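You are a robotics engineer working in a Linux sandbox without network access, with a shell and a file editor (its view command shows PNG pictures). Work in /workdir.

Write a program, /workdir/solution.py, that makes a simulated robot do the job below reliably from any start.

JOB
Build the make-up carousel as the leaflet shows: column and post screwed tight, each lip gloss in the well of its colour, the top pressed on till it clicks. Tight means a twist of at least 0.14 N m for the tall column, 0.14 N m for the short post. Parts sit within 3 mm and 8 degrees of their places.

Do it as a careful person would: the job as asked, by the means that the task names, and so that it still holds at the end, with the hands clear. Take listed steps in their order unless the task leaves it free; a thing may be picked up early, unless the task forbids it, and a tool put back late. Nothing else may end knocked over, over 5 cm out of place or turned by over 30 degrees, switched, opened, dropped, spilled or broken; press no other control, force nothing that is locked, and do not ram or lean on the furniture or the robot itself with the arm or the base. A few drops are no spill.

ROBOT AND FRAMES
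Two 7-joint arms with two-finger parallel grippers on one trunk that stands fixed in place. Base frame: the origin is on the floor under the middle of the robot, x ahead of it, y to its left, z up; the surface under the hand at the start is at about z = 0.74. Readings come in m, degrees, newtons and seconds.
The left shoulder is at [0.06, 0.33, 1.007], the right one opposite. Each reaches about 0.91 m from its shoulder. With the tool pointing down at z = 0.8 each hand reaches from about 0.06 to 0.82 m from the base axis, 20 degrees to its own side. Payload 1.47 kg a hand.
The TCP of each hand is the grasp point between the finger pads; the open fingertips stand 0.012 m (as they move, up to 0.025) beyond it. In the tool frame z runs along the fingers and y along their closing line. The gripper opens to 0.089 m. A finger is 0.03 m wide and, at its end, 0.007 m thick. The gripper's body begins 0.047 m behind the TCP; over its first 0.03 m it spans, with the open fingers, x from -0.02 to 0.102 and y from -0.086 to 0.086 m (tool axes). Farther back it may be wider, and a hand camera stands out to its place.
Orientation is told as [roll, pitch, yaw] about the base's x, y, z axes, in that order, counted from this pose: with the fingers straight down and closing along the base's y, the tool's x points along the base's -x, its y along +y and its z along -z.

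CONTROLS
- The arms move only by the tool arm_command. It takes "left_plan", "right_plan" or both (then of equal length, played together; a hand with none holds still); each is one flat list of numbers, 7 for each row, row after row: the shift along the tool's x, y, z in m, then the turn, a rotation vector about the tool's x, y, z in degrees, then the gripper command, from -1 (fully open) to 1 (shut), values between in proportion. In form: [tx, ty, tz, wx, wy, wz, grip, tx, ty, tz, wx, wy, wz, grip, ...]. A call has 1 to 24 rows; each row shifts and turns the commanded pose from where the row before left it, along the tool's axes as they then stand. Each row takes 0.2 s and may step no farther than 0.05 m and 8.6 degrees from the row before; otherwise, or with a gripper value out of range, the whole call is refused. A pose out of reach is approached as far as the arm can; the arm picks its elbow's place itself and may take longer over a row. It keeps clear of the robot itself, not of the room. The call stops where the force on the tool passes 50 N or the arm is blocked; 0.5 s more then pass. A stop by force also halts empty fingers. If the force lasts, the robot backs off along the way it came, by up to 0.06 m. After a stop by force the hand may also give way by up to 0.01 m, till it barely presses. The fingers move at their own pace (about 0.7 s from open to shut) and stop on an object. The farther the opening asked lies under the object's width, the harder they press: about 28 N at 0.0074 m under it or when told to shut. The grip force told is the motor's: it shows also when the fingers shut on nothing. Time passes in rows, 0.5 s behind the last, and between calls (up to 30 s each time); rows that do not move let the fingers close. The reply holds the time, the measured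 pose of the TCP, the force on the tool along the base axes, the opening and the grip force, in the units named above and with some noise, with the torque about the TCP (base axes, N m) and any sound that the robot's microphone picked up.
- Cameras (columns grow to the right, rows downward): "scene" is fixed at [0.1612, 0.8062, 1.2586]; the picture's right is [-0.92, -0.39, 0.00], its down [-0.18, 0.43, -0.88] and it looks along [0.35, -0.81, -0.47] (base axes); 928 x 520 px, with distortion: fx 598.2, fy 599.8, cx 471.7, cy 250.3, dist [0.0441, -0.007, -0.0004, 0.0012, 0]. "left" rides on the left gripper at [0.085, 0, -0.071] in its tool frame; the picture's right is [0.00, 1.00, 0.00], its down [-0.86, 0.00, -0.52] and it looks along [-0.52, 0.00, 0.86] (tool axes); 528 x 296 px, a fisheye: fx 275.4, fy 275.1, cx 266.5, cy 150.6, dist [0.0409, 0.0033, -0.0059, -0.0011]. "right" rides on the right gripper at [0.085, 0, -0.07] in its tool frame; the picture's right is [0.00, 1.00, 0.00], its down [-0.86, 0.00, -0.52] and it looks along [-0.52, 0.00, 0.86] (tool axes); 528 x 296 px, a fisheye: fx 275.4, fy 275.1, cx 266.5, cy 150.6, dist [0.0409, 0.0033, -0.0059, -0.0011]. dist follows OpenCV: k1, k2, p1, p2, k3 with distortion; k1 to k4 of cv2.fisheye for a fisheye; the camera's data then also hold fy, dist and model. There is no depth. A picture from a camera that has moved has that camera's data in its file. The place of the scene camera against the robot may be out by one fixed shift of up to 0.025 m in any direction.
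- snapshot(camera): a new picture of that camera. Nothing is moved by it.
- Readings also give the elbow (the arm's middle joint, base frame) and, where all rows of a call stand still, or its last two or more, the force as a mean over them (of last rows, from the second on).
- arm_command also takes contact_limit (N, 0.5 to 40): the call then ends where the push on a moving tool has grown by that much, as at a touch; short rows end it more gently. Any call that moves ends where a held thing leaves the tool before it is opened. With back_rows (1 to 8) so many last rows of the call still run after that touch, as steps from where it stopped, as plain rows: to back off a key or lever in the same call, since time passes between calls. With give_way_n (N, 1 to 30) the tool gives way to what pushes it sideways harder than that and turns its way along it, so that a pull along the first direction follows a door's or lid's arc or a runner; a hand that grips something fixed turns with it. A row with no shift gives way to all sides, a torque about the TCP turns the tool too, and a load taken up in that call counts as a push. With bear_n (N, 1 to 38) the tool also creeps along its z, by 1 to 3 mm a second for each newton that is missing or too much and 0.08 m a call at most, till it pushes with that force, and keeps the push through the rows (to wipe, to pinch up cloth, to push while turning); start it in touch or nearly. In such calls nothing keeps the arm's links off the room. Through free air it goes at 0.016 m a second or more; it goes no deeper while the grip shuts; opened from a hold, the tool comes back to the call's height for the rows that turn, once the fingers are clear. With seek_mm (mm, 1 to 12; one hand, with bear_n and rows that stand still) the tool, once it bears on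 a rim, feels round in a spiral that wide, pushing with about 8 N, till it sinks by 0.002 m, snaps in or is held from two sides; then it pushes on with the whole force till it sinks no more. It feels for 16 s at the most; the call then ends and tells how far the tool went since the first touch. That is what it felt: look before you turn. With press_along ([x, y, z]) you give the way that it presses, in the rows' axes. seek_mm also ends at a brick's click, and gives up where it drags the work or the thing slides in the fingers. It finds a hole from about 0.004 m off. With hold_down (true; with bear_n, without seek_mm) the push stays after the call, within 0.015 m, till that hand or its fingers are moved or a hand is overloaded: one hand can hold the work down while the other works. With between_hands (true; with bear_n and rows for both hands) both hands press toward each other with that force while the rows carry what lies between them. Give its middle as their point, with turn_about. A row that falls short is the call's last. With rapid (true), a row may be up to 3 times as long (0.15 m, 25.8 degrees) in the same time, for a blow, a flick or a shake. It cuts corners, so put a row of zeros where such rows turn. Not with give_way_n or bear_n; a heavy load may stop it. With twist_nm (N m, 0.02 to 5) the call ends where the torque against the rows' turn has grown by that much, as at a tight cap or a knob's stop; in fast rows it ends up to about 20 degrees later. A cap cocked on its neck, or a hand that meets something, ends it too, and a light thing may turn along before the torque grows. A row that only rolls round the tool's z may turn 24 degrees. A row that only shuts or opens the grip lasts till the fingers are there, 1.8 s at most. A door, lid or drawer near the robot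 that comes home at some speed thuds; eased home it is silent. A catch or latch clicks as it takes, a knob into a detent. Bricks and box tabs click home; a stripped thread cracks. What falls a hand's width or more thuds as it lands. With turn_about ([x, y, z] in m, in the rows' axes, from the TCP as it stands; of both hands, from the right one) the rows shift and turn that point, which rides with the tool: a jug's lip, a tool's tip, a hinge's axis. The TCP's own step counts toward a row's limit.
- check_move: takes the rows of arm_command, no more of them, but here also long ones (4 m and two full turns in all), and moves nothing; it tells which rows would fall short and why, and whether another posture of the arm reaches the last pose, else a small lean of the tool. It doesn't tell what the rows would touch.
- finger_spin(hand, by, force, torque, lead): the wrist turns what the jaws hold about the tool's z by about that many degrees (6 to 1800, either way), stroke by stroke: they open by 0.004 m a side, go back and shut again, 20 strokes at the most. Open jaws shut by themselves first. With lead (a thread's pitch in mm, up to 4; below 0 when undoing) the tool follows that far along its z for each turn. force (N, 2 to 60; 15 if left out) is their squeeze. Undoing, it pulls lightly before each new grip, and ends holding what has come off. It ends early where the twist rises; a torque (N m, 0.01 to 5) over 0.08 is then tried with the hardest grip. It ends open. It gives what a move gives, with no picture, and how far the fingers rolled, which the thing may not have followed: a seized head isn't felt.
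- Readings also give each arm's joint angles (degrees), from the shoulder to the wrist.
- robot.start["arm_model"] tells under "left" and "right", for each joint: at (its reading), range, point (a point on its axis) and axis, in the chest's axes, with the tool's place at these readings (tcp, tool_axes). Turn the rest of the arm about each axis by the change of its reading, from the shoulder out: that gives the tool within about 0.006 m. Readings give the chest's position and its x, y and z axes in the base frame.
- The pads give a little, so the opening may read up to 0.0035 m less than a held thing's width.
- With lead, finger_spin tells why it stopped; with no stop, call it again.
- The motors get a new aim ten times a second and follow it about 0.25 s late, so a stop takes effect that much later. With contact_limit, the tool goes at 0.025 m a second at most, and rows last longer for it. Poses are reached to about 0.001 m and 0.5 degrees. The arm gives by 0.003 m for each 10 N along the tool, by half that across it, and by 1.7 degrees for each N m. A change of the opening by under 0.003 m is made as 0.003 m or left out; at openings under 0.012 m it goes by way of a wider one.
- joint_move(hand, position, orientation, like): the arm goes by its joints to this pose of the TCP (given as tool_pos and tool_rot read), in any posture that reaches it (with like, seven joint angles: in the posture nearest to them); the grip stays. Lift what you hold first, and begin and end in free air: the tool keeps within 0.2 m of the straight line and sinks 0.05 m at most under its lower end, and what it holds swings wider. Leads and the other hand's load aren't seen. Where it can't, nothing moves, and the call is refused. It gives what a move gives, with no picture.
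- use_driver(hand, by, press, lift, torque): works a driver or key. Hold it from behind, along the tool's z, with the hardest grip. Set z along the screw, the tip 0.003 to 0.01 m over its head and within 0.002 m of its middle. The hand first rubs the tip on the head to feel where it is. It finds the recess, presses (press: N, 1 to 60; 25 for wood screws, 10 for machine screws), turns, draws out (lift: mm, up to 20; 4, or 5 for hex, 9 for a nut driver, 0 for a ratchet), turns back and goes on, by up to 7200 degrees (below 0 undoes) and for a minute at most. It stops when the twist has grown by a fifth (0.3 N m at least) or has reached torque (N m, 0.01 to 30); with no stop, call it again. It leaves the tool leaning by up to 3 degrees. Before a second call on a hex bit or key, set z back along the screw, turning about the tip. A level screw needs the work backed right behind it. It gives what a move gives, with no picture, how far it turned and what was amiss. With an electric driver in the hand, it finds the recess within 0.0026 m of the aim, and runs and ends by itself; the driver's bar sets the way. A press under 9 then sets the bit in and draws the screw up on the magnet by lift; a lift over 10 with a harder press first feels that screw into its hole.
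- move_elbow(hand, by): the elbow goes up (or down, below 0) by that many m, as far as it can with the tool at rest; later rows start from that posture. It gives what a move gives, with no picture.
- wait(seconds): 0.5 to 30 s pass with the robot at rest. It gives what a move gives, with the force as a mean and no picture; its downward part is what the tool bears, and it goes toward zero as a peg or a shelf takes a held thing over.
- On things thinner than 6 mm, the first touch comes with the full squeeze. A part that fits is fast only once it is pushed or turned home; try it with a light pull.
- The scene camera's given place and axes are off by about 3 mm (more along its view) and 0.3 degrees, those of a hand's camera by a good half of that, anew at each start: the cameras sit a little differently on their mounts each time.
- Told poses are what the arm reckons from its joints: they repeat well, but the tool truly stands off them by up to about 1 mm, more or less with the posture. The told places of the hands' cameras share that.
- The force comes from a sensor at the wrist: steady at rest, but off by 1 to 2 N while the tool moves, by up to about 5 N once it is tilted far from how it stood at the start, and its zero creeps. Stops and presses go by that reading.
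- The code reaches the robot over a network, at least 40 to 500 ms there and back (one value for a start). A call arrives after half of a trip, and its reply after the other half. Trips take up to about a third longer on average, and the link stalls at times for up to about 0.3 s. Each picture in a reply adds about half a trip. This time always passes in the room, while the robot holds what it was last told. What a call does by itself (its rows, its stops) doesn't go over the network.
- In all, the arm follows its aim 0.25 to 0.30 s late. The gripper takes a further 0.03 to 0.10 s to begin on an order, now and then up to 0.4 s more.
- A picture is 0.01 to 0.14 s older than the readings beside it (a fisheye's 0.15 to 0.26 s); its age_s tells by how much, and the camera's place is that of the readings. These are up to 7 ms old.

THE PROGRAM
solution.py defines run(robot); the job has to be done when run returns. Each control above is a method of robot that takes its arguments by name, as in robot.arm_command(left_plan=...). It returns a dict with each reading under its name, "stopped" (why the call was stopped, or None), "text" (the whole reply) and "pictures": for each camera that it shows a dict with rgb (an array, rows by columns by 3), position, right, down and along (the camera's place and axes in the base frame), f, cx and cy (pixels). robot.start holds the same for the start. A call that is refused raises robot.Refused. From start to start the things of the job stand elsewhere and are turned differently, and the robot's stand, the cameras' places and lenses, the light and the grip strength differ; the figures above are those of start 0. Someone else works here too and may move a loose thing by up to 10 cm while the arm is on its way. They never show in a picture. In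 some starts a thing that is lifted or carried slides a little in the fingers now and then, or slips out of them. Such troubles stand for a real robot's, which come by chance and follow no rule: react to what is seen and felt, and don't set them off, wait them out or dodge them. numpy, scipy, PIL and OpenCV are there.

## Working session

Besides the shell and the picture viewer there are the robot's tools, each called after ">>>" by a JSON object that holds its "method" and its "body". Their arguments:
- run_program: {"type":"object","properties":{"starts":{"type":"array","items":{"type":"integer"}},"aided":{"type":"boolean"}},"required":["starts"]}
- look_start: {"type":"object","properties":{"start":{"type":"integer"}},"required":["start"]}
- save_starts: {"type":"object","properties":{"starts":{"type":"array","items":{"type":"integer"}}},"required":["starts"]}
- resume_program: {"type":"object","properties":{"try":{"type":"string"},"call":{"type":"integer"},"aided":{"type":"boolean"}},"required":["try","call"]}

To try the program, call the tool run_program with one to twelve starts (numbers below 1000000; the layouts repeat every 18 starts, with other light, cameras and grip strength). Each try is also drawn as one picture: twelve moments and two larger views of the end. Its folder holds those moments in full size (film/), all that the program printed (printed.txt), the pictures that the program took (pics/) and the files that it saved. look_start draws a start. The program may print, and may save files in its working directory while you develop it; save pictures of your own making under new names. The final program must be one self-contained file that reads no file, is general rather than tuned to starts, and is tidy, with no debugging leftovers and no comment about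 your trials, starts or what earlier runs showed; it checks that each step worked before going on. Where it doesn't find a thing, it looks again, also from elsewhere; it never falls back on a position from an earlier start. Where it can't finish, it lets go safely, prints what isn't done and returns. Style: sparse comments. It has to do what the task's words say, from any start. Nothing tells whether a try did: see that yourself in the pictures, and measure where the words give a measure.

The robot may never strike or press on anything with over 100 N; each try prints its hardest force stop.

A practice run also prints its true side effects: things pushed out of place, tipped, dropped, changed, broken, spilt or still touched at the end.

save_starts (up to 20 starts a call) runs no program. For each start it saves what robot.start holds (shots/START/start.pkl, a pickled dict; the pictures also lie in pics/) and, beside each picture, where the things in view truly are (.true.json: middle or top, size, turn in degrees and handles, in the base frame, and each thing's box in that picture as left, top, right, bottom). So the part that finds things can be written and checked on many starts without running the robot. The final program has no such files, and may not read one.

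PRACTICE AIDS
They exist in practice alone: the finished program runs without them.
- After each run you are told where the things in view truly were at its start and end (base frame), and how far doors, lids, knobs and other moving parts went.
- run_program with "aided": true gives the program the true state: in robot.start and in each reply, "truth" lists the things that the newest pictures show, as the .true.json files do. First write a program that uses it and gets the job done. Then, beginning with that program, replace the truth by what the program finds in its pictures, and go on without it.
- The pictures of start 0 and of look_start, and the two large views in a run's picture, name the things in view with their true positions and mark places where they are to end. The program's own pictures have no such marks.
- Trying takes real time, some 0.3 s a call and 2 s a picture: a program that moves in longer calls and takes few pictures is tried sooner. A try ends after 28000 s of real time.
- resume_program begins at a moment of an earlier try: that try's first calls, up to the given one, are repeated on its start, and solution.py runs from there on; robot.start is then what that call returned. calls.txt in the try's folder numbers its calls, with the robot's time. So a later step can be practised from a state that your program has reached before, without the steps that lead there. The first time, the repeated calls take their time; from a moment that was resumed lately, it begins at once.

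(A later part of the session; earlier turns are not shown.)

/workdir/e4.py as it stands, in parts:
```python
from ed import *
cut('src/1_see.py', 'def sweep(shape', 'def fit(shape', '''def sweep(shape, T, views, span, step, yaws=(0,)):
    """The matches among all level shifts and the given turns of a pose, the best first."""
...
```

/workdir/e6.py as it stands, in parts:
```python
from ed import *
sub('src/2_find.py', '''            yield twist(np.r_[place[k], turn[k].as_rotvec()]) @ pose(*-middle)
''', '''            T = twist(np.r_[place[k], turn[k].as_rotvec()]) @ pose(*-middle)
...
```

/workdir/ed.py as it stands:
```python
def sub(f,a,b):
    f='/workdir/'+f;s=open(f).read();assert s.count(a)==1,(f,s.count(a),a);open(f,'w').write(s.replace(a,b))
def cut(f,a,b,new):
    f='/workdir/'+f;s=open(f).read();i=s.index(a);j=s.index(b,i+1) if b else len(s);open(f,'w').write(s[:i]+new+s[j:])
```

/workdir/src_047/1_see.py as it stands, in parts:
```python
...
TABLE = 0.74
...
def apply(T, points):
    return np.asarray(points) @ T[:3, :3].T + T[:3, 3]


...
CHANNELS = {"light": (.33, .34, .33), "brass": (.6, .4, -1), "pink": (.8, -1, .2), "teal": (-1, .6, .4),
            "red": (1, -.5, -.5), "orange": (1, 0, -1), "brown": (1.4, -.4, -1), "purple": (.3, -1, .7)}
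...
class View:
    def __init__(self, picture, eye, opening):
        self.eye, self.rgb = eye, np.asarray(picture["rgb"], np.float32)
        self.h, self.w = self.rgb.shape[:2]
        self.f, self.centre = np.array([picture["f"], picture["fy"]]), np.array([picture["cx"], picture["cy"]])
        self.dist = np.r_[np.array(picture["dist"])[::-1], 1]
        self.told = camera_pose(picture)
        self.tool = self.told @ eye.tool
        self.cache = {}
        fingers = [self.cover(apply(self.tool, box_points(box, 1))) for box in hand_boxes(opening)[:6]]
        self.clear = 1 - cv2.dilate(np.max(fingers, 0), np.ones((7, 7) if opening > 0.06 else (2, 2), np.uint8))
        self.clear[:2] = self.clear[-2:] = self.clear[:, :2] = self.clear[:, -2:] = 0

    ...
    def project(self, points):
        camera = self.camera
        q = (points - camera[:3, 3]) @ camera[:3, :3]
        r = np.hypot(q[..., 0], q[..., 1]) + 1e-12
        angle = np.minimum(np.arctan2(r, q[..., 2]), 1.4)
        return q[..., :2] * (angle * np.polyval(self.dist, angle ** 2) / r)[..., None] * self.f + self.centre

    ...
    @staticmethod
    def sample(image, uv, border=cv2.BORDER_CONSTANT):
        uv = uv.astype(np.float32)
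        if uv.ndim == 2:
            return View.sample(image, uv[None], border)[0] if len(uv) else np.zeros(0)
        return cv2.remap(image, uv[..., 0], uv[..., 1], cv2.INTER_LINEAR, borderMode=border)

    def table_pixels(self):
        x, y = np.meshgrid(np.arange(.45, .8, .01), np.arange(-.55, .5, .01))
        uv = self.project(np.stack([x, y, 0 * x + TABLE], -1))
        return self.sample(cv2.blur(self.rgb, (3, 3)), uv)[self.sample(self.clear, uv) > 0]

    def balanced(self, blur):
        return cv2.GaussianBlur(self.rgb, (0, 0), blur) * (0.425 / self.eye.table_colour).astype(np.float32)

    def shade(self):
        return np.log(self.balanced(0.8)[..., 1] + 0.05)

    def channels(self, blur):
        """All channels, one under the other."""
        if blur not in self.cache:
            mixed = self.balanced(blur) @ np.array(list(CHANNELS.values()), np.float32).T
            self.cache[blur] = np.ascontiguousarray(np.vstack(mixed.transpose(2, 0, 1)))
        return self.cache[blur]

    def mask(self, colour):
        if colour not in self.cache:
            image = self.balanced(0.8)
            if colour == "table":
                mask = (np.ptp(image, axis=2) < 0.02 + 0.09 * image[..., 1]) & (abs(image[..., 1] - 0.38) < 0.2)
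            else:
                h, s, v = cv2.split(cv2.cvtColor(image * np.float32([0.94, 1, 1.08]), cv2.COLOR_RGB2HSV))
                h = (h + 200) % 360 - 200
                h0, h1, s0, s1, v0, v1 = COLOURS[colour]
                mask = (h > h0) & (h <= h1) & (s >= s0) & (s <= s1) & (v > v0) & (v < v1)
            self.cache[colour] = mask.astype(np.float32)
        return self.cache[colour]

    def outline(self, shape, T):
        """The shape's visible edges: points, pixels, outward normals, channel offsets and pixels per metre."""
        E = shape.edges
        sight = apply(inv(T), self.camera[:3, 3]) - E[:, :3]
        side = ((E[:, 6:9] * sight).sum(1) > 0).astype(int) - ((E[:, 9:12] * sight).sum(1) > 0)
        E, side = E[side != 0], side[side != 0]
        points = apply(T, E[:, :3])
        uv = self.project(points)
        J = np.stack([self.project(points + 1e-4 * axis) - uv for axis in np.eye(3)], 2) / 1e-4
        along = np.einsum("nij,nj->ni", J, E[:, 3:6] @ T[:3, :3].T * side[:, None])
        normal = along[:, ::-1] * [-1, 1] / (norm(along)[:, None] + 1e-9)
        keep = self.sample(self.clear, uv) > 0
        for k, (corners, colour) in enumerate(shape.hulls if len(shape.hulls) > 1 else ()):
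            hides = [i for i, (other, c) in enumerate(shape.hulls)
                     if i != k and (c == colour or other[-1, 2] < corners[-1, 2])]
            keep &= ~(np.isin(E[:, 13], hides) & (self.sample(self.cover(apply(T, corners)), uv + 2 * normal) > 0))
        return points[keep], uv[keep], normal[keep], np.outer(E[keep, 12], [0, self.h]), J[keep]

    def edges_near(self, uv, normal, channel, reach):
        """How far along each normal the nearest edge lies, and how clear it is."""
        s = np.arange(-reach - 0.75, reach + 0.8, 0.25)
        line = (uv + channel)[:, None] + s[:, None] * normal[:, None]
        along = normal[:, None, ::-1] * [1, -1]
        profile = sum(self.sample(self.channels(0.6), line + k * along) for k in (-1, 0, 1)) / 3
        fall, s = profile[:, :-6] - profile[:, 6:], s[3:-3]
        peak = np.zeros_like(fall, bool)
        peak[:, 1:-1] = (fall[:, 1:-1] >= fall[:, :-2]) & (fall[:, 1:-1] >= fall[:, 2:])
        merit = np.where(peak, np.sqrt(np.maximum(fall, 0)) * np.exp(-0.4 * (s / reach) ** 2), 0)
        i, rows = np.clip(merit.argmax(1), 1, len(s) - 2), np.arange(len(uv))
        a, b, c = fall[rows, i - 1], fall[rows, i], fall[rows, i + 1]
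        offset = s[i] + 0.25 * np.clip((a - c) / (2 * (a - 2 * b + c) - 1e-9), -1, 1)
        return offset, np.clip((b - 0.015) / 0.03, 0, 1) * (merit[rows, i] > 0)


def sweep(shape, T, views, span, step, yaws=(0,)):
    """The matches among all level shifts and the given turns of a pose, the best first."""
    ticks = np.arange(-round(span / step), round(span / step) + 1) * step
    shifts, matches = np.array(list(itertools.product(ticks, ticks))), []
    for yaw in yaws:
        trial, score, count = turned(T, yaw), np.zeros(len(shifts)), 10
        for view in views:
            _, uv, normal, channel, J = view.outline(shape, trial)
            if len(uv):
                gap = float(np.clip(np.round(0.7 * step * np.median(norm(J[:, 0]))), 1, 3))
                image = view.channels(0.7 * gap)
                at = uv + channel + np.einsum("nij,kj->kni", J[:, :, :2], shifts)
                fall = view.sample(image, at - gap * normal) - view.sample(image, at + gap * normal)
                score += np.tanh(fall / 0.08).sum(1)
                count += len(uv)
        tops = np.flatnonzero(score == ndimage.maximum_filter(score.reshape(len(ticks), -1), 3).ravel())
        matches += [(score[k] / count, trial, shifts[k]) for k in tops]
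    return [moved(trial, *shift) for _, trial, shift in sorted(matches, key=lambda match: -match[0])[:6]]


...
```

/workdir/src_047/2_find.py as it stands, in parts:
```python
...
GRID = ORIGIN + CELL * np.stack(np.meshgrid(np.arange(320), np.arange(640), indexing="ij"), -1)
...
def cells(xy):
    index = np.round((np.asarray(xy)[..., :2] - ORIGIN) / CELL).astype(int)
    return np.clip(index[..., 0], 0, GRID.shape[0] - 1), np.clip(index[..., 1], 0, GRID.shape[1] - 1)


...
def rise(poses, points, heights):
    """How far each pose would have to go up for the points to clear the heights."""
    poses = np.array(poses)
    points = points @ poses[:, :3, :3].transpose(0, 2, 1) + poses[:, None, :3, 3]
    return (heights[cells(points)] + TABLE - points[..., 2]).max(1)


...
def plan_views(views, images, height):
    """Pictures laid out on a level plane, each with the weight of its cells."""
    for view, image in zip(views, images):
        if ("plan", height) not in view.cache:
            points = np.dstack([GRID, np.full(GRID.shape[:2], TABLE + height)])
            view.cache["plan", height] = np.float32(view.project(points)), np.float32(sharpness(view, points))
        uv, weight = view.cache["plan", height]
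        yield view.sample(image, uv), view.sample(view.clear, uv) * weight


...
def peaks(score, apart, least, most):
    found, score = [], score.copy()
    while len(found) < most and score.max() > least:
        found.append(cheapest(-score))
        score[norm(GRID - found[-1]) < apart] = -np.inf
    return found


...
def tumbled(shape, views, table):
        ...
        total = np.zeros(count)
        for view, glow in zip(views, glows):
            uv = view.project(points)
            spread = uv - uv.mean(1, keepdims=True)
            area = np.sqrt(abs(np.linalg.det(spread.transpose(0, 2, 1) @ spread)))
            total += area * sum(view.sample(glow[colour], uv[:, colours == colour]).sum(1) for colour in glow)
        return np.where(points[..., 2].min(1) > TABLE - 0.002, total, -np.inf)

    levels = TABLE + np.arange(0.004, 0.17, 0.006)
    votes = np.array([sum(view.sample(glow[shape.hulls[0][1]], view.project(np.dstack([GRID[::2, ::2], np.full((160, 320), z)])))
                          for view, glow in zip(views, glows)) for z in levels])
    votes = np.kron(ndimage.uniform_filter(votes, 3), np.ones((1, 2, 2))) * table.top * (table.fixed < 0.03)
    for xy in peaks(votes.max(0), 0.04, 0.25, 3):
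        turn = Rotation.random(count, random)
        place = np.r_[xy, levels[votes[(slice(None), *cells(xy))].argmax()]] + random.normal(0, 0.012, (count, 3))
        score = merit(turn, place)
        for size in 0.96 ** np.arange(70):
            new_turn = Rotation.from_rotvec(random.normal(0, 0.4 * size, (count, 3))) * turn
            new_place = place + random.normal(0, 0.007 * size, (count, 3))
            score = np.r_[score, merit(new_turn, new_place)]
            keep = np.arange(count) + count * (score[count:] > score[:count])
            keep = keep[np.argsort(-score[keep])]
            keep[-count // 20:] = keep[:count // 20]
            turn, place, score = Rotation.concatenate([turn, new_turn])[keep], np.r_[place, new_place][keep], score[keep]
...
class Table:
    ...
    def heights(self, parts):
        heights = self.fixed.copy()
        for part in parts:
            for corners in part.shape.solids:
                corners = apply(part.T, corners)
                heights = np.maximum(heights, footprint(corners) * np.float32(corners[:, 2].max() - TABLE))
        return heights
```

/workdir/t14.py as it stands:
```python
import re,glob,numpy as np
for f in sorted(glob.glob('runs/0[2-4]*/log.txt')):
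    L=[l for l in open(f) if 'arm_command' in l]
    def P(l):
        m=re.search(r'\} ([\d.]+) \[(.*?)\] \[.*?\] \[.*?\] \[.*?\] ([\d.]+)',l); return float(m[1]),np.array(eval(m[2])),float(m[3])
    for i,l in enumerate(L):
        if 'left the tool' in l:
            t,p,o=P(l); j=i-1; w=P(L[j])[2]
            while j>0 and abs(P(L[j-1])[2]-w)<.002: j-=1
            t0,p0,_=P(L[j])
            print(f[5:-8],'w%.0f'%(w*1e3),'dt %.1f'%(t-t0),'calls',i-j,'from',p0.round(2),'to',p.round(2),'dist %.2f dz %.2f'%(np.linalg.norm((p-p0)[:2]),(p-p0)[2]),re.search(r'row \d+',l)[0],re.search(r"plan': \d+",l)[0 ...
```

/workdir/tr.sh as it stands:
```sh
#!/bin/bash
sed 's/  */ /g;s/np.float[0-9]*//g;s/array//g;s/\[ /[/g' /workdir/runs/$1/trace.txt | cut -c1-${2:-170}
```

```bash
cd /workdir; grep -n "outline(\|channels(\|edges_near" src/*.py dev.py | grep -v "arm.outline" ; cat > e9.py <<'E'
from ed import *
f='src/1_see.py'
cut(f,'    def balanced(self, blur):','    def mask(self, colour):','''    def balanced(self, blur):
        return cv2.GaussianBlur(np.float32(self.rgb), (0, 0), blur) * np.float32(0.425 / self.eye.table_colour)

    def shade(self):
        return np.log(self.balanced(0.8)[..., 1] + 0.05)

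    def tint(self, uv, channel, blur):
        """The value of a channel at each pixel."""
        if blur not in self.cache:
            self.cache[blur] = self.balanced(blur)
        return np.einsum("...i,...i", self.sample(self.cache[blur], uv), channel)

''')
sub(f,'np.asarray(picture["rgb"], np.float32)','np.asarray(picture["rgb"])')
sub(f,'outward normals, channel offsets and','outward normals, channels and')
sub(f,'np.outer(E[keep, 12], [0, self.h])','np.float32(list(CHANNELS.values()))[np.int32(E[keep, 12])]')
sub(f,'line = (uv + channel)[:, None] + s','line = uv[:, None] + s')
sub(f,'self.sample(self.channels(0.6), line + k * along)','self.tint(line + k * along, channel[:, None], 0.6)')
sub(f,'''                image = view.channels(0.7 * gap)
                at = uv + channel + np.einsum("nij,kj->kni", J[:, :, :2], shifts)
                fall = view.sample(image, at - gap * normal) - view.sample(image, at + gap * normal)
                score += np.tanh(fall / 0.08).sum(1)
''','''                at = uv + np.tensordot(shifts, J[:, :, :2], (1, 2))
                inside, outside = (view.tint(at + side * normal, channel, 0.7 * gap) for side in (-gap, gap))
                score += np.tanh((inside - outside) / 0.08).sum(1)
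''')
sub(f,'''    def sample(image, uv, border=cv2.BORDER_CONSTANT):''','''    def sample(image, uv):''')
sub(f,'View.sample(image, uv[None], border)[0]','View.sample(image, uv[None])[0]')
sub(f,', cv2.INTER_LINEAR, borderMode=border)',', cv2.INTER_LINEAR)')
f='src/2_find.py'
sub(f,'''    poses = np.array(poses)
    points = points @ poses[:, :3, :3].transpose(0, 2, 1) + poses[:, None, :3, 3]
    return (heights[cells(points)] + TABLE - points[..., 2]).max(1)
''','''    clouds = (apply(T, points) for T in poses)
    return np.array([(heights[cells(cloud)] + TABLE - cloud[:, 2]).max() for cloud in clouds])
''')
sub(f,'''        if ("plan", height) not in view.cache:
''','''        if view.cache.get("plan", [None])[0] != height:
''')
sub(f,'''view.cache["plan", height] = np.float32(''','''view.cache["plan"] = height, np.float32(''')
sub(f,'''uv, weight = view.cache["plan", height]''','''_, uv, weight = view.cache["plan"]''')
sub(f,'''    levels = TABLE + np.arange(0.004, 0.17, 0.006)
    votes = np.array([sum(view.sample(glow[shape.hulls[0][1]], view.project(np.dstack([GRID[::2, ::2], np.full((160, 320), z)])))
                          for view, glow in zip(views, glows)) for z in levels])
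    votes = np.kron(ndimage.uniform_filter(votes, 3), np.ones((1, 2, 2))) * table.top * (table.fixed < 0.03)
    for xy in peaks(votes.max(0), 0.04, 0.25, 3):
        turn = Rotation.random(count, random)
        place = np.r_[xy, levels[votes[(slice(None), *cells(xy))].argmax()]] + random.normal(0, 0.012, (count, 3))
''','''    levels, coarse = TABLE + np.arange(0.004, 0.17, 0.006), GRID[::2, ::2]
    planes = (np.dstack([coarse, np.full(coarse.shape[:2], z)]) for z in levels)
    votes = ndimage.uniform_filter([sum(view.sample(glow[shape.hulls[0][1]], view.project(plane))
                                        for view, glow in zip(views, glows)) for plane in planes], 3)
    most, level = (np.kron(image, np.ones((2, 2))) for image in (votes.max(0), levels[votes.argmax(0)]))
    for xy in peaks(most * table.top * (table.fixed < 0.03), 0.04, 0.25, 3):
        turn = Rotation.random(count, random)
        place = np.r_[xy, level[cells(xy)]] + random.normal(0, 0.012, (count, 3))
''')
E
cat ed.py; python3 e9.py && ./final.sh && python3 t14.py solution.py 047_start110
```

```text
src/1_see.py:306:    def channels(self, blur):
src/1_see.py:326:    def outline(self, shape, T):
src/1_see.py:344:    def edges_near(self, uv, normal, channel, reach):
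src/1_see.py:349:        profile = sum(self.sample(self.channels(0.6), line + k * along) for k in (-1, 0, 1)) / 3
src/1_see.py:367:            _, uv, normal, channel, J = view.outline(shape, trial)
src/1_see.py:370:                image = view.channels(0.7 * gap)
src/1_see.py:392:            points, uv, normal, channel, J = view.outline(shape, T)
src/1_see.py:394:                offset, weight = view.edges_near(uv, normal, channel, reach)
src/3_arm.py:62:    def outline(self):
dev.py:29:        for x, y in (v.outline(shape, T)[1]+.5)*k-.5: cv2.circle(im, (int(x*8), int(y*8)), 4, (0, 255, 0), -1, cv2.LINE_AA, 3)
def sub(f,a,b):
    f='/workdir/'+f;s=open(f).read();assert s.count(a)==1,(f,s.count(a),a);open(f,'w').write(s.replace(a,b))
def cut(f,a,b,new):
    f='/workdir/'+f;s=open(f).read();i=s.index(a);j=s.index(b,i+1) if b else len(s);open(f,'w').write(s[:i]+new+s[j:])
1619 solution.py
import rss 92028 peak 95492 anon 48696 thr 3
large deck [0.69, 0.05] rss 151580 peak 198644 anon 99408 thr 4 2.1
foot [0.73, 0.0] rss 173512 peak 198644 anon 120636 thr 4 3.0
small deck [0.64] rss 195720 peak 198644 anon 142844 thr 4 3.8
column [0.75, 0.22] rss 183116 peak 205124 anon 130176 thr 4 5.0
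top [0.89, 0.32] rss 191784 peak 205124 anon 138716 thr 4 6.2
pot [0.95, 0.86, 0.86, 0.83] rss 192656 peak 205124 anon 139588 thr 4 6.9
red [0.65] rss 195140 peak 205124 anon 142072 thr 4 7.0
orange [0.71] rss 203684 peak 205124 anon 150616 thr 4 7.2
brown [0.75] rss 206736 peak 206736 anon 153668 thr 4 7.4
purple [0.59] rss 211624 peak 211624 anon 158556 thr 4 7.5
post [0.78, 0.29] rss 214032 peak 214032 anon 160964 thr 4 12.0
ring [0.99, 0.92, 0.21] rss 233256 peak 248448 anon 180184 thr 4 12.6
divider [0.81, 0.81, 0.81, 0.81] rss 237616 peak 253852 anon 184348 thr 4 13.3
table rss 249604 peak 253852 anon 196192 thr 4 13.5
askew ring rss 246228 peak 268488 anon 192816 thr 4 16.5
askew red rss 253188 peak 268488 anon 199224 thr 4 18.7
askew small deck rss 259968 peak 268488 anon 206004 thr 4 27.1
plan rss 260032 peak 268488 anon 206004 thr 4 27.3
costs rss 260040 peak 268488 anon 206012 thr 4 27.7 10424
```

```bash
cd /workdir && python3 - <<'E'
from ed import *
sub('src/1_see.py','cv2.blur(self.rgb, (3, 3))','cv2.blur(np.float32(self.rgb), (3, 3))')
E
./full.sh 12; sed -n 1,75p dev.py
```

```text
1842 solution.py


# ---- dev only
import re, pickle, os, sys, time
np.set_printoptions(precision=1, suppress=True, linewidth=200)
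Job.done = property(lambda self: len(STEPS) - len(self.pending()))
class Spy:
    def __init__(self, robot, n=0):
        self.r, self.n, self.start, self.Refused = robot, n, dict(robot.start), robot.Refused
        if len(self.start.get('pictures', {})) < 3:
            self.start['pictures'] = {h: self.snapshot(camera=h)['pictures'][h] for h in ('left', 'right')}
    def __getattr__(self, name):
        f = getattr(self.r, name)
        def g(**k):
            self.n += 1
            o = f(**k)
            if o.get('truth'): TRUTH[:] = o['truth']['things'] if isinstance(o['truth'], dict) else o['truth']
            with open('log.txt', 'a') as fl:
                opt = {a: (len(b)//7 if 'plan' in a else b) for a, b in k.items()}
                h = k.get('hand', 'left' if 'left_plan' in k else 'right')
                extra = [l for l in o['text'].split('\n') if not re.match(r'(left|right)_|chest|time|(left|right) joints allow', l)]
                print(self.n, name, opt, *([o['time']] + [o[f'{h}_{x}'] for x in ('tool_pos', 'tool_rot', 'wrist_force', 'ft_torque', 'opening', 'joint angles')] + extra if 'time' in o and name != 'snapshot' else extra if name == 'check_move' else []), file=fl)
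            return o
        return g
def overlay(v, parts, name, k=2):
    im = np.clip(v.balanced(.1)*290, 0, 255).astype(np.uint8)[:, :, ::-1]; im = cv2.resize(im, None, fx=k, fy=k, interpolation=cv2.INTER_CUBIC)
    m = cv2.resize(v.clear, None, fx=k, fy=k, interpolation=0); im[cv2.morphologyEx(m, cv2.MORPH_GRADIENT, np.ones((2, 2), np.uint8)) > 0] = (255, 0, 0)
    for shape, T in parts:
        for x, y in (v.outline(shape, T)[1]+.5)*k-.5: cv2.circle(im, (int(x*8), int(y*8)), 4, (0, 255, 0), -1, cv2.LINE_AA, 3)
    cv2.imwrite(name+'.png', im)
def vec(T): return np.r_[T[:3, 3]*1e3, Rotation.from_matrix(T[:3, :3]).as_euler('xyz', degrees=True)]
def dif(a, b): d = difference(a, b); return np.r_[d[:3]*1e3, np.degrees(d[3:])]
def save(job, name):
    st = dict(parts=[{**vars(p), 'shape': None, 'on': job.parts.index(p.on) if p.on else None} for p in job.parts], table=vars(job.table),
              arms=[dict(eye=vars(a.eye), grip=a.grip, aim=a.aim, hold=a.hold, width=a.width, held=job.parts.index(a.held) if a.held else None) for a in job.arms], site=job.site, doubted=[job.parts.index(p) for p in job.doubted])
    pickle.dump(st, open(f'state_{name}.pkl', 'wb')); print('SAVED', name, '+', job.robot.n)
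def load(job, path):
    st = pickle.load(open('/workdir/runs/'+path, 'rb'))
    job.parts = [Part(d['kind'], d['T']) for d in st['parts']]
    for p, d in zip(job.parts, st['parts']):
        vars(p).update(d); p.shape = small_deck(p.wells) if p.wells else SHAPES[p.kind]
        p.on = None if d['on'] is None else job.parts[d['on']]
    job.site = st.get('site', job.one('foot').T[:2, 3]); job.doubted = [job.parts[i] for i in st.get('doubted', [])]
    job.table = Table.__new__(Table); vars(job.table).update(st['table'])
    for a, d in zip(job.arms, st['arms']):
        vars(a.eye).update(d['eye']); a.grip, a.aim, a.hold = d['grip'], d['aim'], d['hold']
        a.width = d.get('width', 0)
        assert not hasattr(job.robot, 'r') or norm((a.aim - a.tool)[:3, 3]) < .004, 'replay differs'
        a.held = None if d['held'] is None else job.parts[d['held']]
TRACE, TRUTH, HALTS = [0], [], [99]
QUIET = ['took', 'gauge', 'sight', 'try', 'home', 'down', 'cal', 'site', 'thread', 'spin', 'press']
def trace(tag, view, shape, T, text):
    TRACE[0] += 1
    if view is not None: overlay(view, [(shape, T)], f'o{TRACE[0]:03d}_{tag}')
    print(TRACE[0], tag, text, file=open('trace.txt', 'a'))
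_print = print
def print(*a, **k):
    if 'file' not in k: _print(*a, file=open('trace.txt', 'a'))
    if 'file' in k or not str(a[0]).startswith(('SAVED', 'DROP')): _print(*a, **k)
class Halt(Exception): pass
def halt(job):
    save(job, f'trouble{TRACE[0]}')
    HALTS[0] -= 1
    if HALTS[0] < 0: raise Halt
def true_hold(arm):
    if not TRUTH: return ''
    m = apply(arm.tool @ arm.hold, [0, 0, arm.held.shape.height / 2])
    t = min(TRUTH, key=lambda t: norm(np.array(t['centre']) - m))
    d = (np.array(t['centre']) - m) @ arm.tool[:3, :3] * 1e3
    return f"true {d}" if norm(d) < 30 else ''
def probe(b, arm, goal, z0, z1, offsets, limit=2, step=.0006):
    for dx, dy in offsets:
        g = goal @ pose(dx*MM, dy*MM)
        arm.line(moved(g, z=z0), .005); pre = (inv(goal) @ arm.tool)[:3, 3]*1e3
        ok = arm.line(moved(g, z=z1), step, contact_limit=limit)
```

>>> {"method": "run_program", "body": {"starts": [100,102,104,108,109,110], "aided": true}}

```text
start 100: the program ran to its end; ended at 1780 s after 721 calls; force stops 0; side effects: none; picture: runs/048_start100/film.png
truly, at the start (base frame, m): carousel foot middle [0.56, -0.1, 0.773], turned -90.0 degrees; bearing ring middle [0.715, 0.061, 0.744], turned -89.0 degrees; bearing ring middle [0.439, -0.084, 0.744], turned -146.0 degrees; divider middle [0.428, 0.28, 0.768], turned -90.0 degrees; brush pot middle [0.675, -0.041, 0.763], turned 172.0 degrees; divider middle [0.461, 0.28, 0.768], turned -90.0 degrees; brush pot middle [0.786, 0.096, 0.763], turned -23.0 degrees; divider middle [0.5, 0.28, 0.768], turned -90.0 degrees; brush pot middle [0.364, 0.258, 0.763], turned -77.0 degrees; divider middle [0.536, 0.28, 0.768], turned -90.0 degrees; brush pot middle [0.684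, 0.378, 0.763], turned -167.0 degrees; lip gloss middle [0.382, -0.274, 0.771], turned -84.0 degrees; lip gloss middle [0.383, -0.377, 0.771], turned -17.0 degrees; lip gloss middle [0.648, -0.35, 0.771], turned 160.0 degrees; lip gloss middle [0.387, -0.214, 0.771], turned 13.0 degrees; large deck middle [0.504, 0.117, 0.754], turned -87.0 degrees
truly, at the end (base frame, m): carousel foot middle [0.493, -0.08, 0.773], turned -74.0 degrees; divider middle [0.431, -0.094, 0.791], turned -165.0 degrees; brush pot middle [0.547, -0.112, 0.792], turned 6.0 degrees; divider middle [0.556, -0.062, 0.791], turned 15.0 degrees; brush pot middle [0.524, -0.027, 0.792], turned -171.0 degrees; divider middle [0.479, -0.017, 0.791], turned -75.0 degrees; brush pot middle [0.44, -0.049, 0.792], turned -61.0 degrees; divider middle [0.512, -0.142, 0.791], turned -75.0 degrees; brush pot middle [0.462, -0.134, 0.792], turned 131.0 degrees; lip gloss middle [0.536, -0.092, 0.904], turned -16.0 degrees; lip gloss middle [0.505, -0.038, 0.904], turned 165.0 degrees; lip gloss middle [0.451, -0.068, 0.904], turned 74.0 degrees; lip gloss middle [0.482, -0.123, 0.904], turned 74.0 degrees; large deck middle [0.493, -0.08, 0.779], turned -75.0 degrees; small deck middle [0.493, -0.08, 0.883], turned -16.0 degrees; tall column middle [0.493, -0.08, 0.852], turned -87.0 degrees
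Trying again: the brown lip gloss has moved.
BUILT

start 102: the program ran to its end; ended at 781 s after 291 calls; force stops 0; side effects: none; picture: runs/048_start102/film.png
truly, at the start (base frame, m): carousel foot middle [0.595, -0.048, 0.773], turned 90.0 degrees; bearing ring middle [0.461, -0.091, 0.744], turned -134.0 degrees; bearing ring middle [0.433, -0.187, 0.744], turned -116.0 degrees; divider middle [0.478, 0.38, 0.768], turned -90.0 degrees; brush pot middle [0.728, 0.145, 0.763], turned -5.0 degrees; divider middle [0.511, 0.38, 0.768], turned -90.0 degrees; brush pot middle [0.691, 0.357, 0.763], turned -7.0 degrees; divider middle [0.55, 0.38, 0.768], turned -90.0 degrees; brush pot middle [0.605, 0.076, 0.763], turned -174.0 degrees; divider middle [0.586, 0.38, 0.768], turned -90.0 degrees; brush pot middle [0.651, 0.436, 0.763], turned 173.0 degrees; lip gloss middle [0.442, -0.321, 0.771], turned 88.0 degrees; lip gloss middle [0.72, -0.024, 0.771], turned 127.0 degrees; lip gloss middle [0.724, 0.019, 0.771], turned -25.0 degrees; lip gloss middle [0.75, -0.138, 0.771], turned 176.0 degrees; large deck middle [0.538, 0.224, 0.754], turned -82.0 degrees
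truly, at the end (base frame, m): carousel foot middle [0.47, 0.051, 0.773], turned 49.0 degrees; bearing ring middle [0.433, -0.187, 0.744], turned -116.0 degrees; divider middle [0.478, 0.38, 0.768], turned -90.0 degrees; brush pot middle [0.728, 0.145, 0.763], turned -5.0 degrees; divider middle [0.511, 0.38, 0.768], turned -90.0 degrees; brush pot middle [0.691, 0.357, 0.763], turned -7.0 degrees; divider middle [0.55, 0.38, 0.768], turned -90.0 degrees; brush pot middle [0.605, 0.076, 0.763], turned -174.0 degrees; divider middle [0.554, 0.177, 0.741], turned -130.0 degrees; brush pot middle [0.651, 0.436, 0.763], turned 173.0 degrees; lip gloss middle [0.442, -0.321, 0.771], turned 88.0 degrees; lip gloss middle [0.724, 0.019, 0.771], turned -25.0 degrees; large deck middle [0.469, 0.051, 0.779], turned -100.0 degrees; small deck middle [0.575, -0.222, 0.754], turned -99.0 degrees; tall column middle [0.47, 0.051, 0.852], turned -57.0 degrees; short post middle [0.718, -0.228, 0.753], turned -84.0 degrees
Trying again: the divider slipped out of the fingers.
Trying again: the divider isn't where it should be.
Trying again: the divider isn't where it should be.
Trying again: the divider isn't where it should be.
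Trying again: the divider isn't where it should be.
Trying again: the divider isn't where it should be.
Trying again: the divider isn't where it should be.
Trying again: the divider isn't where it should be.
Trying again: the divider isn't where it should be.
GAVE UP the divider isn't where it should be

start 104: the program ran to its end; ended at 1539 s after 692 calls; force stops 0; side effects: none; picture: runs/048_start104/film.png
truly, at the start (base frame, m): carousel foot middle [0.538, -0.136, 0.773], turned -87.0 degrees; bearing ring middle [0.634, 0.083, 0.744], turned -81.0 degrees; bearing ring middle [0.399, -0.225, 0.744], turned 107.0 degrees; divider middle [0.428, 0.23, 0.768], turned -90.0 degrees; brush pot middle [0.637, 0.181, 0.763], turned -102.0 degrees; divider middle [0.461, 0.23, 0.768], turned -90.0 degrees; brush pot middle [0.689, -0.097, 0.763], turned 77.0 degrees; divider middle [0.5, 0.23, 0.768], turned -90.0 degrees; brush pot middle [0.642, 0.302, 0.763], turned 55.0 degrees; divider middle [0.536, 0.23, 0.768], turned -90.0 degrees; brush pot middle [0.782, 0.096, 0.763], turned -52.0 degrees; lip gloss middle [0.4, -0.436, 0.771], turned 52.0 degrees; lip gloss middle [0.66, -0.032, 0.771], turned 141.0 degrees; lip gloss middle [0.416, -0.498, 0.771], turned -90.0 degrees; lip gloss middle [0.655, -0.556, 0.771], turned 164.0 degrees; large deck middle [0.478, 0.076, 0.754], turned -84.0 degrees
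truly, at the end (base frame, m): carousel foot middle [0.472, -0.108, 0.773], turned -136.0 degrees; bearing ring middle [0.472, -0.109, 0.865], turned -128.0 degrees; divider middle [0.506, -0.053, 0.791], turned 60.0 degrees; brush pot middle [0.456, -0.048, 0.792], turned -87.0 degrees; divider middle [0.417, -0.074, 0.791], turned 150.0 degrees; brush pot middle [0.488, -0.168, 0.792], turned -90.0 degrees; divider middle [0.527, -0.142, 0.791], turned -30.0 degrees; brush pot middle [0.412, -0.123, 0.792], turned -36.0 degrees; divider middle [0.438, -0.163, 0.791], turned -120.0 degrees; brush pot middle [0.532, -0.092, 0.792], turned 144.0 degrees; lip gloss middle [0.439, -0.137, 0.904], turned -139.0 degrees; lip gloss middle [0.501, -0.141, 0.904], turned 131.0 degrees; lip gloss middle [0.506, -0.079, 0.904], turned 42.0 degrees; lip gloss middle [0.443, -0.075, 0.904], turned 131.0 degrees; large deck middle [0.472, -0.108, 0.779], turned -120.0 degrees; small deck middle [0.472, -0.108, 0.883], turned -138.0 degrees
Trying again: the post isn't where it should be.
BUILT

start 108: the program ran to its end; ended at 1770 s after 730 calls; force stops 0; side effects: none; picture: runs/048_start108/film.png
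truly, at the start (base frame, m): carousel foot middle [0.654, -0.098, 0.773], turned 70.0 degrees; bearing ring middle [0.729, 0.044, 0.744], turned 96.0 degrees; bearing ring middle [0.515, -0.083, 0.744], turned 84.0 degrees; divider middle [0.428, 0.28, 0.768], turned -90.0 degrees; brush pot middle [0.696, 0.21, 0.763], turned 48.0 degrees; divider middle [0.461, 0.28, 0.768], turned -90.0 degrees; brush pot middle [0.637, 0.05, 0.763], turned -124.0 degrees; divider middle [0.5, 0.28, 0.768], turned -90.0 degrees; brush pot middle [0.58, 0.331, 0.763], turned -92.0 degrees; divider middle [0.536, 0.28, 0.768], turned -90.0 degrees; brush pot middle [0.455, 0.426, 0.763], turned -126.0 degrees; lip gloss middle [0.574, -0.476, 0.771], turned -118.0 degrees; lip gloss middle [0.538, -0.555, 0.771], turned -88.0 degrees; lip gloss middle [0.827, -0.445, 0.771], turned 4.0 degrees; lip gloss middle [0.43, -0.131, 0.771], turned 28.0 degrees; large deck middle [0.48, 0.12, 0.754], turned -80.0 degrees
truly, at the end (base frame, m): carousel foot middle [0.54, -0.055, 0.773], turned 85.0 degrees; divider middle [0.496, -0.103, 0.791], turned -130.0 degrees; brush pot middle [0.545, -0.116, 0.792], turned 172.0 degrees; brush pot middle [0.602, -0.049, 0.792], turned -178.0 degrees; divider middle [0.59, -0.095, 0.791], turned 140.0 degrees; brush pot middle [0.535, 0.007, 0.792], turned 109.0 degrees; divider middle [0.49, -0.015, 0.791], turned 140.0 degrees; brush pot middle [0.478, -0.059, 0.792], turned -17.0 degrees; lip gloss middle [0.522, -0.014, 0.904], turned -66.0 degrees; lip gloss middle [0.558, -0.095, 0.904], turned 114.0 degrees; lip gloss middle [0.58, -0.036, 0.904], turned 24.0 degrees; large deck middle [0.54, -0.055, 0.779], turned -130.0 degrees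; small deck middle [0.54, -0.054, 0.883], turned 114.0 degrees; tall column middle [0.54, -0.055, 0.852], turned -67.0 degrees; short post middle [0.54, -0.055, 0.931], turned 88.0 degrees; carousel top middle [0.54, -0.055, 0.975], turned -24.0 degrees
Trying again: the large deck slipped out of the fingers.
Trying again: the pot isn't where it should be.
Trying again: the top has slid in the fingers.
BUILT

start 109: the program ran to its end; ended at 1595 s after 738 calls; force stops 0; side effects: none; picture: runs/048_start109/film.png
truly, at the start (base frame, m): carousel foot middle [0.672, 0.0, 0.773], turned -92.0 degrees; bearing ring middle [0.547, -0.054, 0.744], turned 147.0 degrees; bearing ring middle [0.499, -0.119, 0.744], turned 48.0 degrees; divider middle [0.528, 0.38, 0.768], turned -90.0 degrees; brush pot middle [0.732, 0.122, 0.763], turned -73.0 degrees; divider middle [0.561, 0.38, 0.768], turned -90.0 degrees; brush pot middle [0.811, 0.016, 0.763], turned -42.0 degrees; divider middle [0.6, 0.38, 0.768], turned -90.0 degrees; brush pot middle [0.724, 0.399, 0.763], turned 85.0 degrees; divider middle [0.636, 0.38, 0.768], turned -90.0 degrees; brush pot middle [0.833, 0.234, 0.763], turned -117.0 degrees; lip gloss middle [0.5, -0.362, 0.771], turned 67.0 degrees; lip gloss middle [0.698, 0.245, 0.771], turned -35.0 degrees; lip gloss middle [0.483, -0.216, 0.771], turned 44.0 degrees; lip gloss middle [0.816, -0.234, 0.771], turned 43.0 degrees; large deck middle [0.569, 0.187, 0.754], turned -1.0 degrees
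truly, at the end (base frame, m): carousel foot middle [0.574, -0.001, 0.773], turned -131.0 degrees; divider middle [0.631, 0.028, 0.791], turned 25.0 degrees; brush pot middle [0.633, -0.022, 0.792], turned 42.0 degrees; divider middle [0.603, -0.058, 0.791], turned 115.0 degrees; brush pot middle [0.515, 0.02, 0.792], turned -92.0 degrees; divider middle [0.545, 0.056, 0.791], turned 115.0 degrees; brush pot middle [0.594, 0.057, 0.792], turned 66.0 degrees; divider middle [0.516, -0.026, 0.791], turned -155.0 degrees; brush pot middle [0.553, -0.059, 0.792], turned -78.0 degrees; lip gloss middle [0.617, -0.004, 0.904], turned -94.0 degrees; lip gloss middle [0.576, 0.043, 0.904], turned 87.0 degrees; lip gloss middle [0.529, 0.001, 0.904], turned 86.0 degrees; lip gloss middle [0.57, -0.045, 0.904], turned 86.0 degrees; large deck middle [0.574, -0.001, 0.779], turned -65.0 degrees; small deck middle [0.574, -0.001, 0.883], turned -4.0 degrees; tall column middle [0.574, -0.001, 0.852], turned -63.0 degrees
BUILT

start 110: the program ran to its end; ended at 1414 s after 665 calls; force stops 0; side effects: none; picture: runs/048_start110/film.png
truly, at the start (base frame, m): carousel foot middle [0.556, -0.084, 0.773], turned -88.0 degrees; bearing ring middle [0.579, -0.253, 0.744], turned 134.0 degrees; bearing ring middle [0.389, -0.128, 0.744], turned 19.0 degrees; divider middle [0.428, 0.28, 0.768], turned -90.0 degrees; brush pot middle [0.74, -0.105, 0.763], turned 73.0 degrees; divider middle [0.461, 0.28, 0.768], turned -90.0 degrees; brush pot middle [0.396, -0.036, 0.763], turned 23.0 degrees; divider middle [0.5, 0.28, 0.768], turned -90.0 degrees; brush pot middle [0.711, 0.214, 0.763], turned -178.0 degrees; divider middle [0.536, 0.28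, 0.768], turned -90.0 degrees; brush pot middle [0.603, 0.391, 0.763], turned 6.0 degrees; lip gloss middle [0.588, -0.428, 0.771], turned 133.0 degrees; lip gloss middle [0.635, 0.024, 0.771], turned 16.0 degrees; lip gloss middle [0.761, -0.231, 0.771], turned -118.0 degrees; lip gloss middle [0.682, -0.063, 0.771], turned 43.0 degrees; large deck middle [0.48, 0.12, 0.754], turned -80.0 degrees
truly, at the end (base frame, m): carousel foot middle [0.525, -0.075, 0.773], turned -133.0 degrees; bearing ring middle [0.525, -0.074, 0.865], turned 162.0 degrees; divider middle [0.491, -0.13, 0.791], turned -119.0 degrees; brush pot middle [0.585, -0.058, 0.792], turned -75.0 degrees; divider middle [0.554, -0.017, 0.791], turned 61.0 degrees; brush pot middle [0.541, -0.135, 0.792], turned 173.0 degrees; divider middle [0.581, -0.104, 0.791], turned -29.0 degrees; brush pot middle [0.507, -0.015, 0.792], turned 51.0 degrees; divider middle [0.468, -0.045, 0.791], turned -29.0 degrees; brush pot middle [0.465, -0.091, 0.792], turned -39.0 degrees; lip gloss middle [0.544, -0.114, 0.904], turned 116.0 degrees; lip gloss middle [0.565, -0.055, 0.904], turned 26.0 degrees; lip gloss middle [0.506, -0.035, 0.904], turned -153.0 degrees; lip gloss middle [0.486, -0.094, 0.904], turned 26.0 degrees; large deck middle [0.524, -0.074, 0.779], turned -119.0 degrees; small deck middle [0.525, -0.075, 0.883], turned -64.0 degrees
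Trying again: the purple lip gloss has slid in the fingers.
BUILT
```

```bash
cd /workdir; ./tr.sh 048_start102 220 | tail -n +40; ls runs/048_start102 | grep state
```

```text
37 try 0.0 0.0 at[-0.7 -0.1] z6.4 F[0.4 -0.1 -1.1] 
38 thread 4.8 F[0.6 0.5 0.3] HIT
39 spin 866.1 'fingers rolled: 900.0\nstrokes: 6'
40 spin 864.5 'fingers rolled: 693.0\nstrokes: 7\nstopped: the twist at the wrist rose to the torque asked for'
SAVED 3 + 162
41 sight divider 0.73 [-0.7 2.8 0. 0. 3. -0.2]
42 took left 0.0027 [-0.5 1.1 0.7] [586. 369.8 790.1 177. 0.4 -90.4]
43 slip 0.0 0.0027 stopped in row 11 (left hand): the held thing left the tool; the commanded pose is now the measured one [525.4 163.7 890.9 178.5 0.5 -90.1]
Trying again: the divider slipped out of the fingers.
SAVED trouble43 + 176
44 sight pot 0.97 [1.3 1.5 0. -0. -0. 0. ]
45 spot divider [(0.9, ([495.3, 215.8, 741.5, 90. , 0. , 52. ]))]
46 sight divider 0.85 [-0.9 1. -0. -0. -0. -0.1]
47 nogrip 0.0428
48 nopick False [-0.2 -0.4 2.2 0.2 0.1 0.1]
Trying again: the divider isn't where it should be.
SAVED trouble48 + 191
49 spot divider [(0.88, ([496.6, 216.4, 741.5, 90. , 0. , 52. ]))]
50 sight divider 0.85 [-0.8 0.9 -0. -0. -0. -0.2]
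51 nogrip 0.0428
52 nopick False [1. -1. 2.3 -0.1 -0. -0.3]
Trying again: the divider isn't where it should be.
SAVED trouble52 + 206
53 spot divider [(0.87, ([496.6, 215.4, 741.5, 90. , 0. , 52. ]))]
54 sight divider 0.85 [-0.7 0.7 -0. -0. -0. -0.1]
55 nogrip 0.0428
56 nopick False [-1. -0. 0.1 0. 0. 0.1]
Trying again: the divider isn't where it should be.
SAVED trouble56 + 221
57 spot divider [(0.87, ([496.6, 215.2, 741.5, 90. , 0. , 52. ]))]
58 sight divider 0.81 [-0.9 1.1 -0. -0. -0. -0.3]
59 nogrip 0.0428
60 nopick False [0.3 -0.9 -0.5 0.1 0.1 -0.2]
Trying again: the divider isn't where it should be.
SAVED trouble60 + 236
61 spot divider [(0.94, ([552. , 124.3, 741.5, 90. , 0. , -128.9]))]
62 drag [534.8 138.1 767. 180. 0. -15. ] [552.9 184. 784.4 180. 0. -14.8] [0.6 1. 0.8] None
Trying again: the divider isn't where it should be.
SAVED trouble62 + 246
63 sight pot 0.97 [-0.1 -0.2 -0. -0. -0. 0. ]
64 spot divider [(0.99, ([552. , 124.3, 741.5, 90. , 0. , -129. ]))]
65 drag [534.9 138.2 767. 180. 0. -15. ] [553.9 183.9 774.9 -179.9 0.1 -15.4] [0.7 0.8 0.9] None
Trying again: the divider isn't where it should be.
SAVED trouble65 + 256
66 sight pot 0.96 [-0.2 0. 0. -0. 0. -0. ]
67 spot divider [(0.96, ([551.9, 124.3, 741.5, 90. , 0. , -128.9]))]
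68 drag [534.8 138.2 767. 180. 0. -15. ] [554.4 183.3 787.3 179.8 0. -14.7] [0.7 0.9 1. ] None
Trying again: the divider isn't where it should be.
SAVED trouble68 + 266
69 sight pot 0.97 [-0. -0.1 0. -0. 0. -0. ]
70 spot divider [(0.94, ([551.9, 124.2, 741.5, 90. , 0. , -129.1]))]
71 drag [534.8 138.1 767. 180. 0. -15. ] [553.9 184.7 766.8 -179.9 0. -15.1] [0.2 1.3 3.6] None
Trying again: the divider isn't where it should be.
SAVED trouble71 + 276
72 sight pot 0.96 [0.1 -0.1 0. -0. -0. 0. ]
73 spot divider [(0.92, ([569.1, 161.9, 741.5, 90. , 0. , -129.6]))]
74 sight divider 0.83 [-0.7 1.4 -0. -0. -0. -0.1]
75 nogrip 0.0428
76 nopick False [1.9 -0.1 2.2 -0.1 0.1 0.1]
GAVE UP the divider isn't where it should be
state_0.pkl
state_1.pkl
state_2.pkl
state_3.pkl
state_trouble43.pkl
state_trouble48.pkl
state_trouble52.pkl
state_trouble56.pkl
state_trouble60.pkl
state_trouble62.pkl
state_trouble65.pkl
state_trouble68.pkl
state_trouble71.pkl
```

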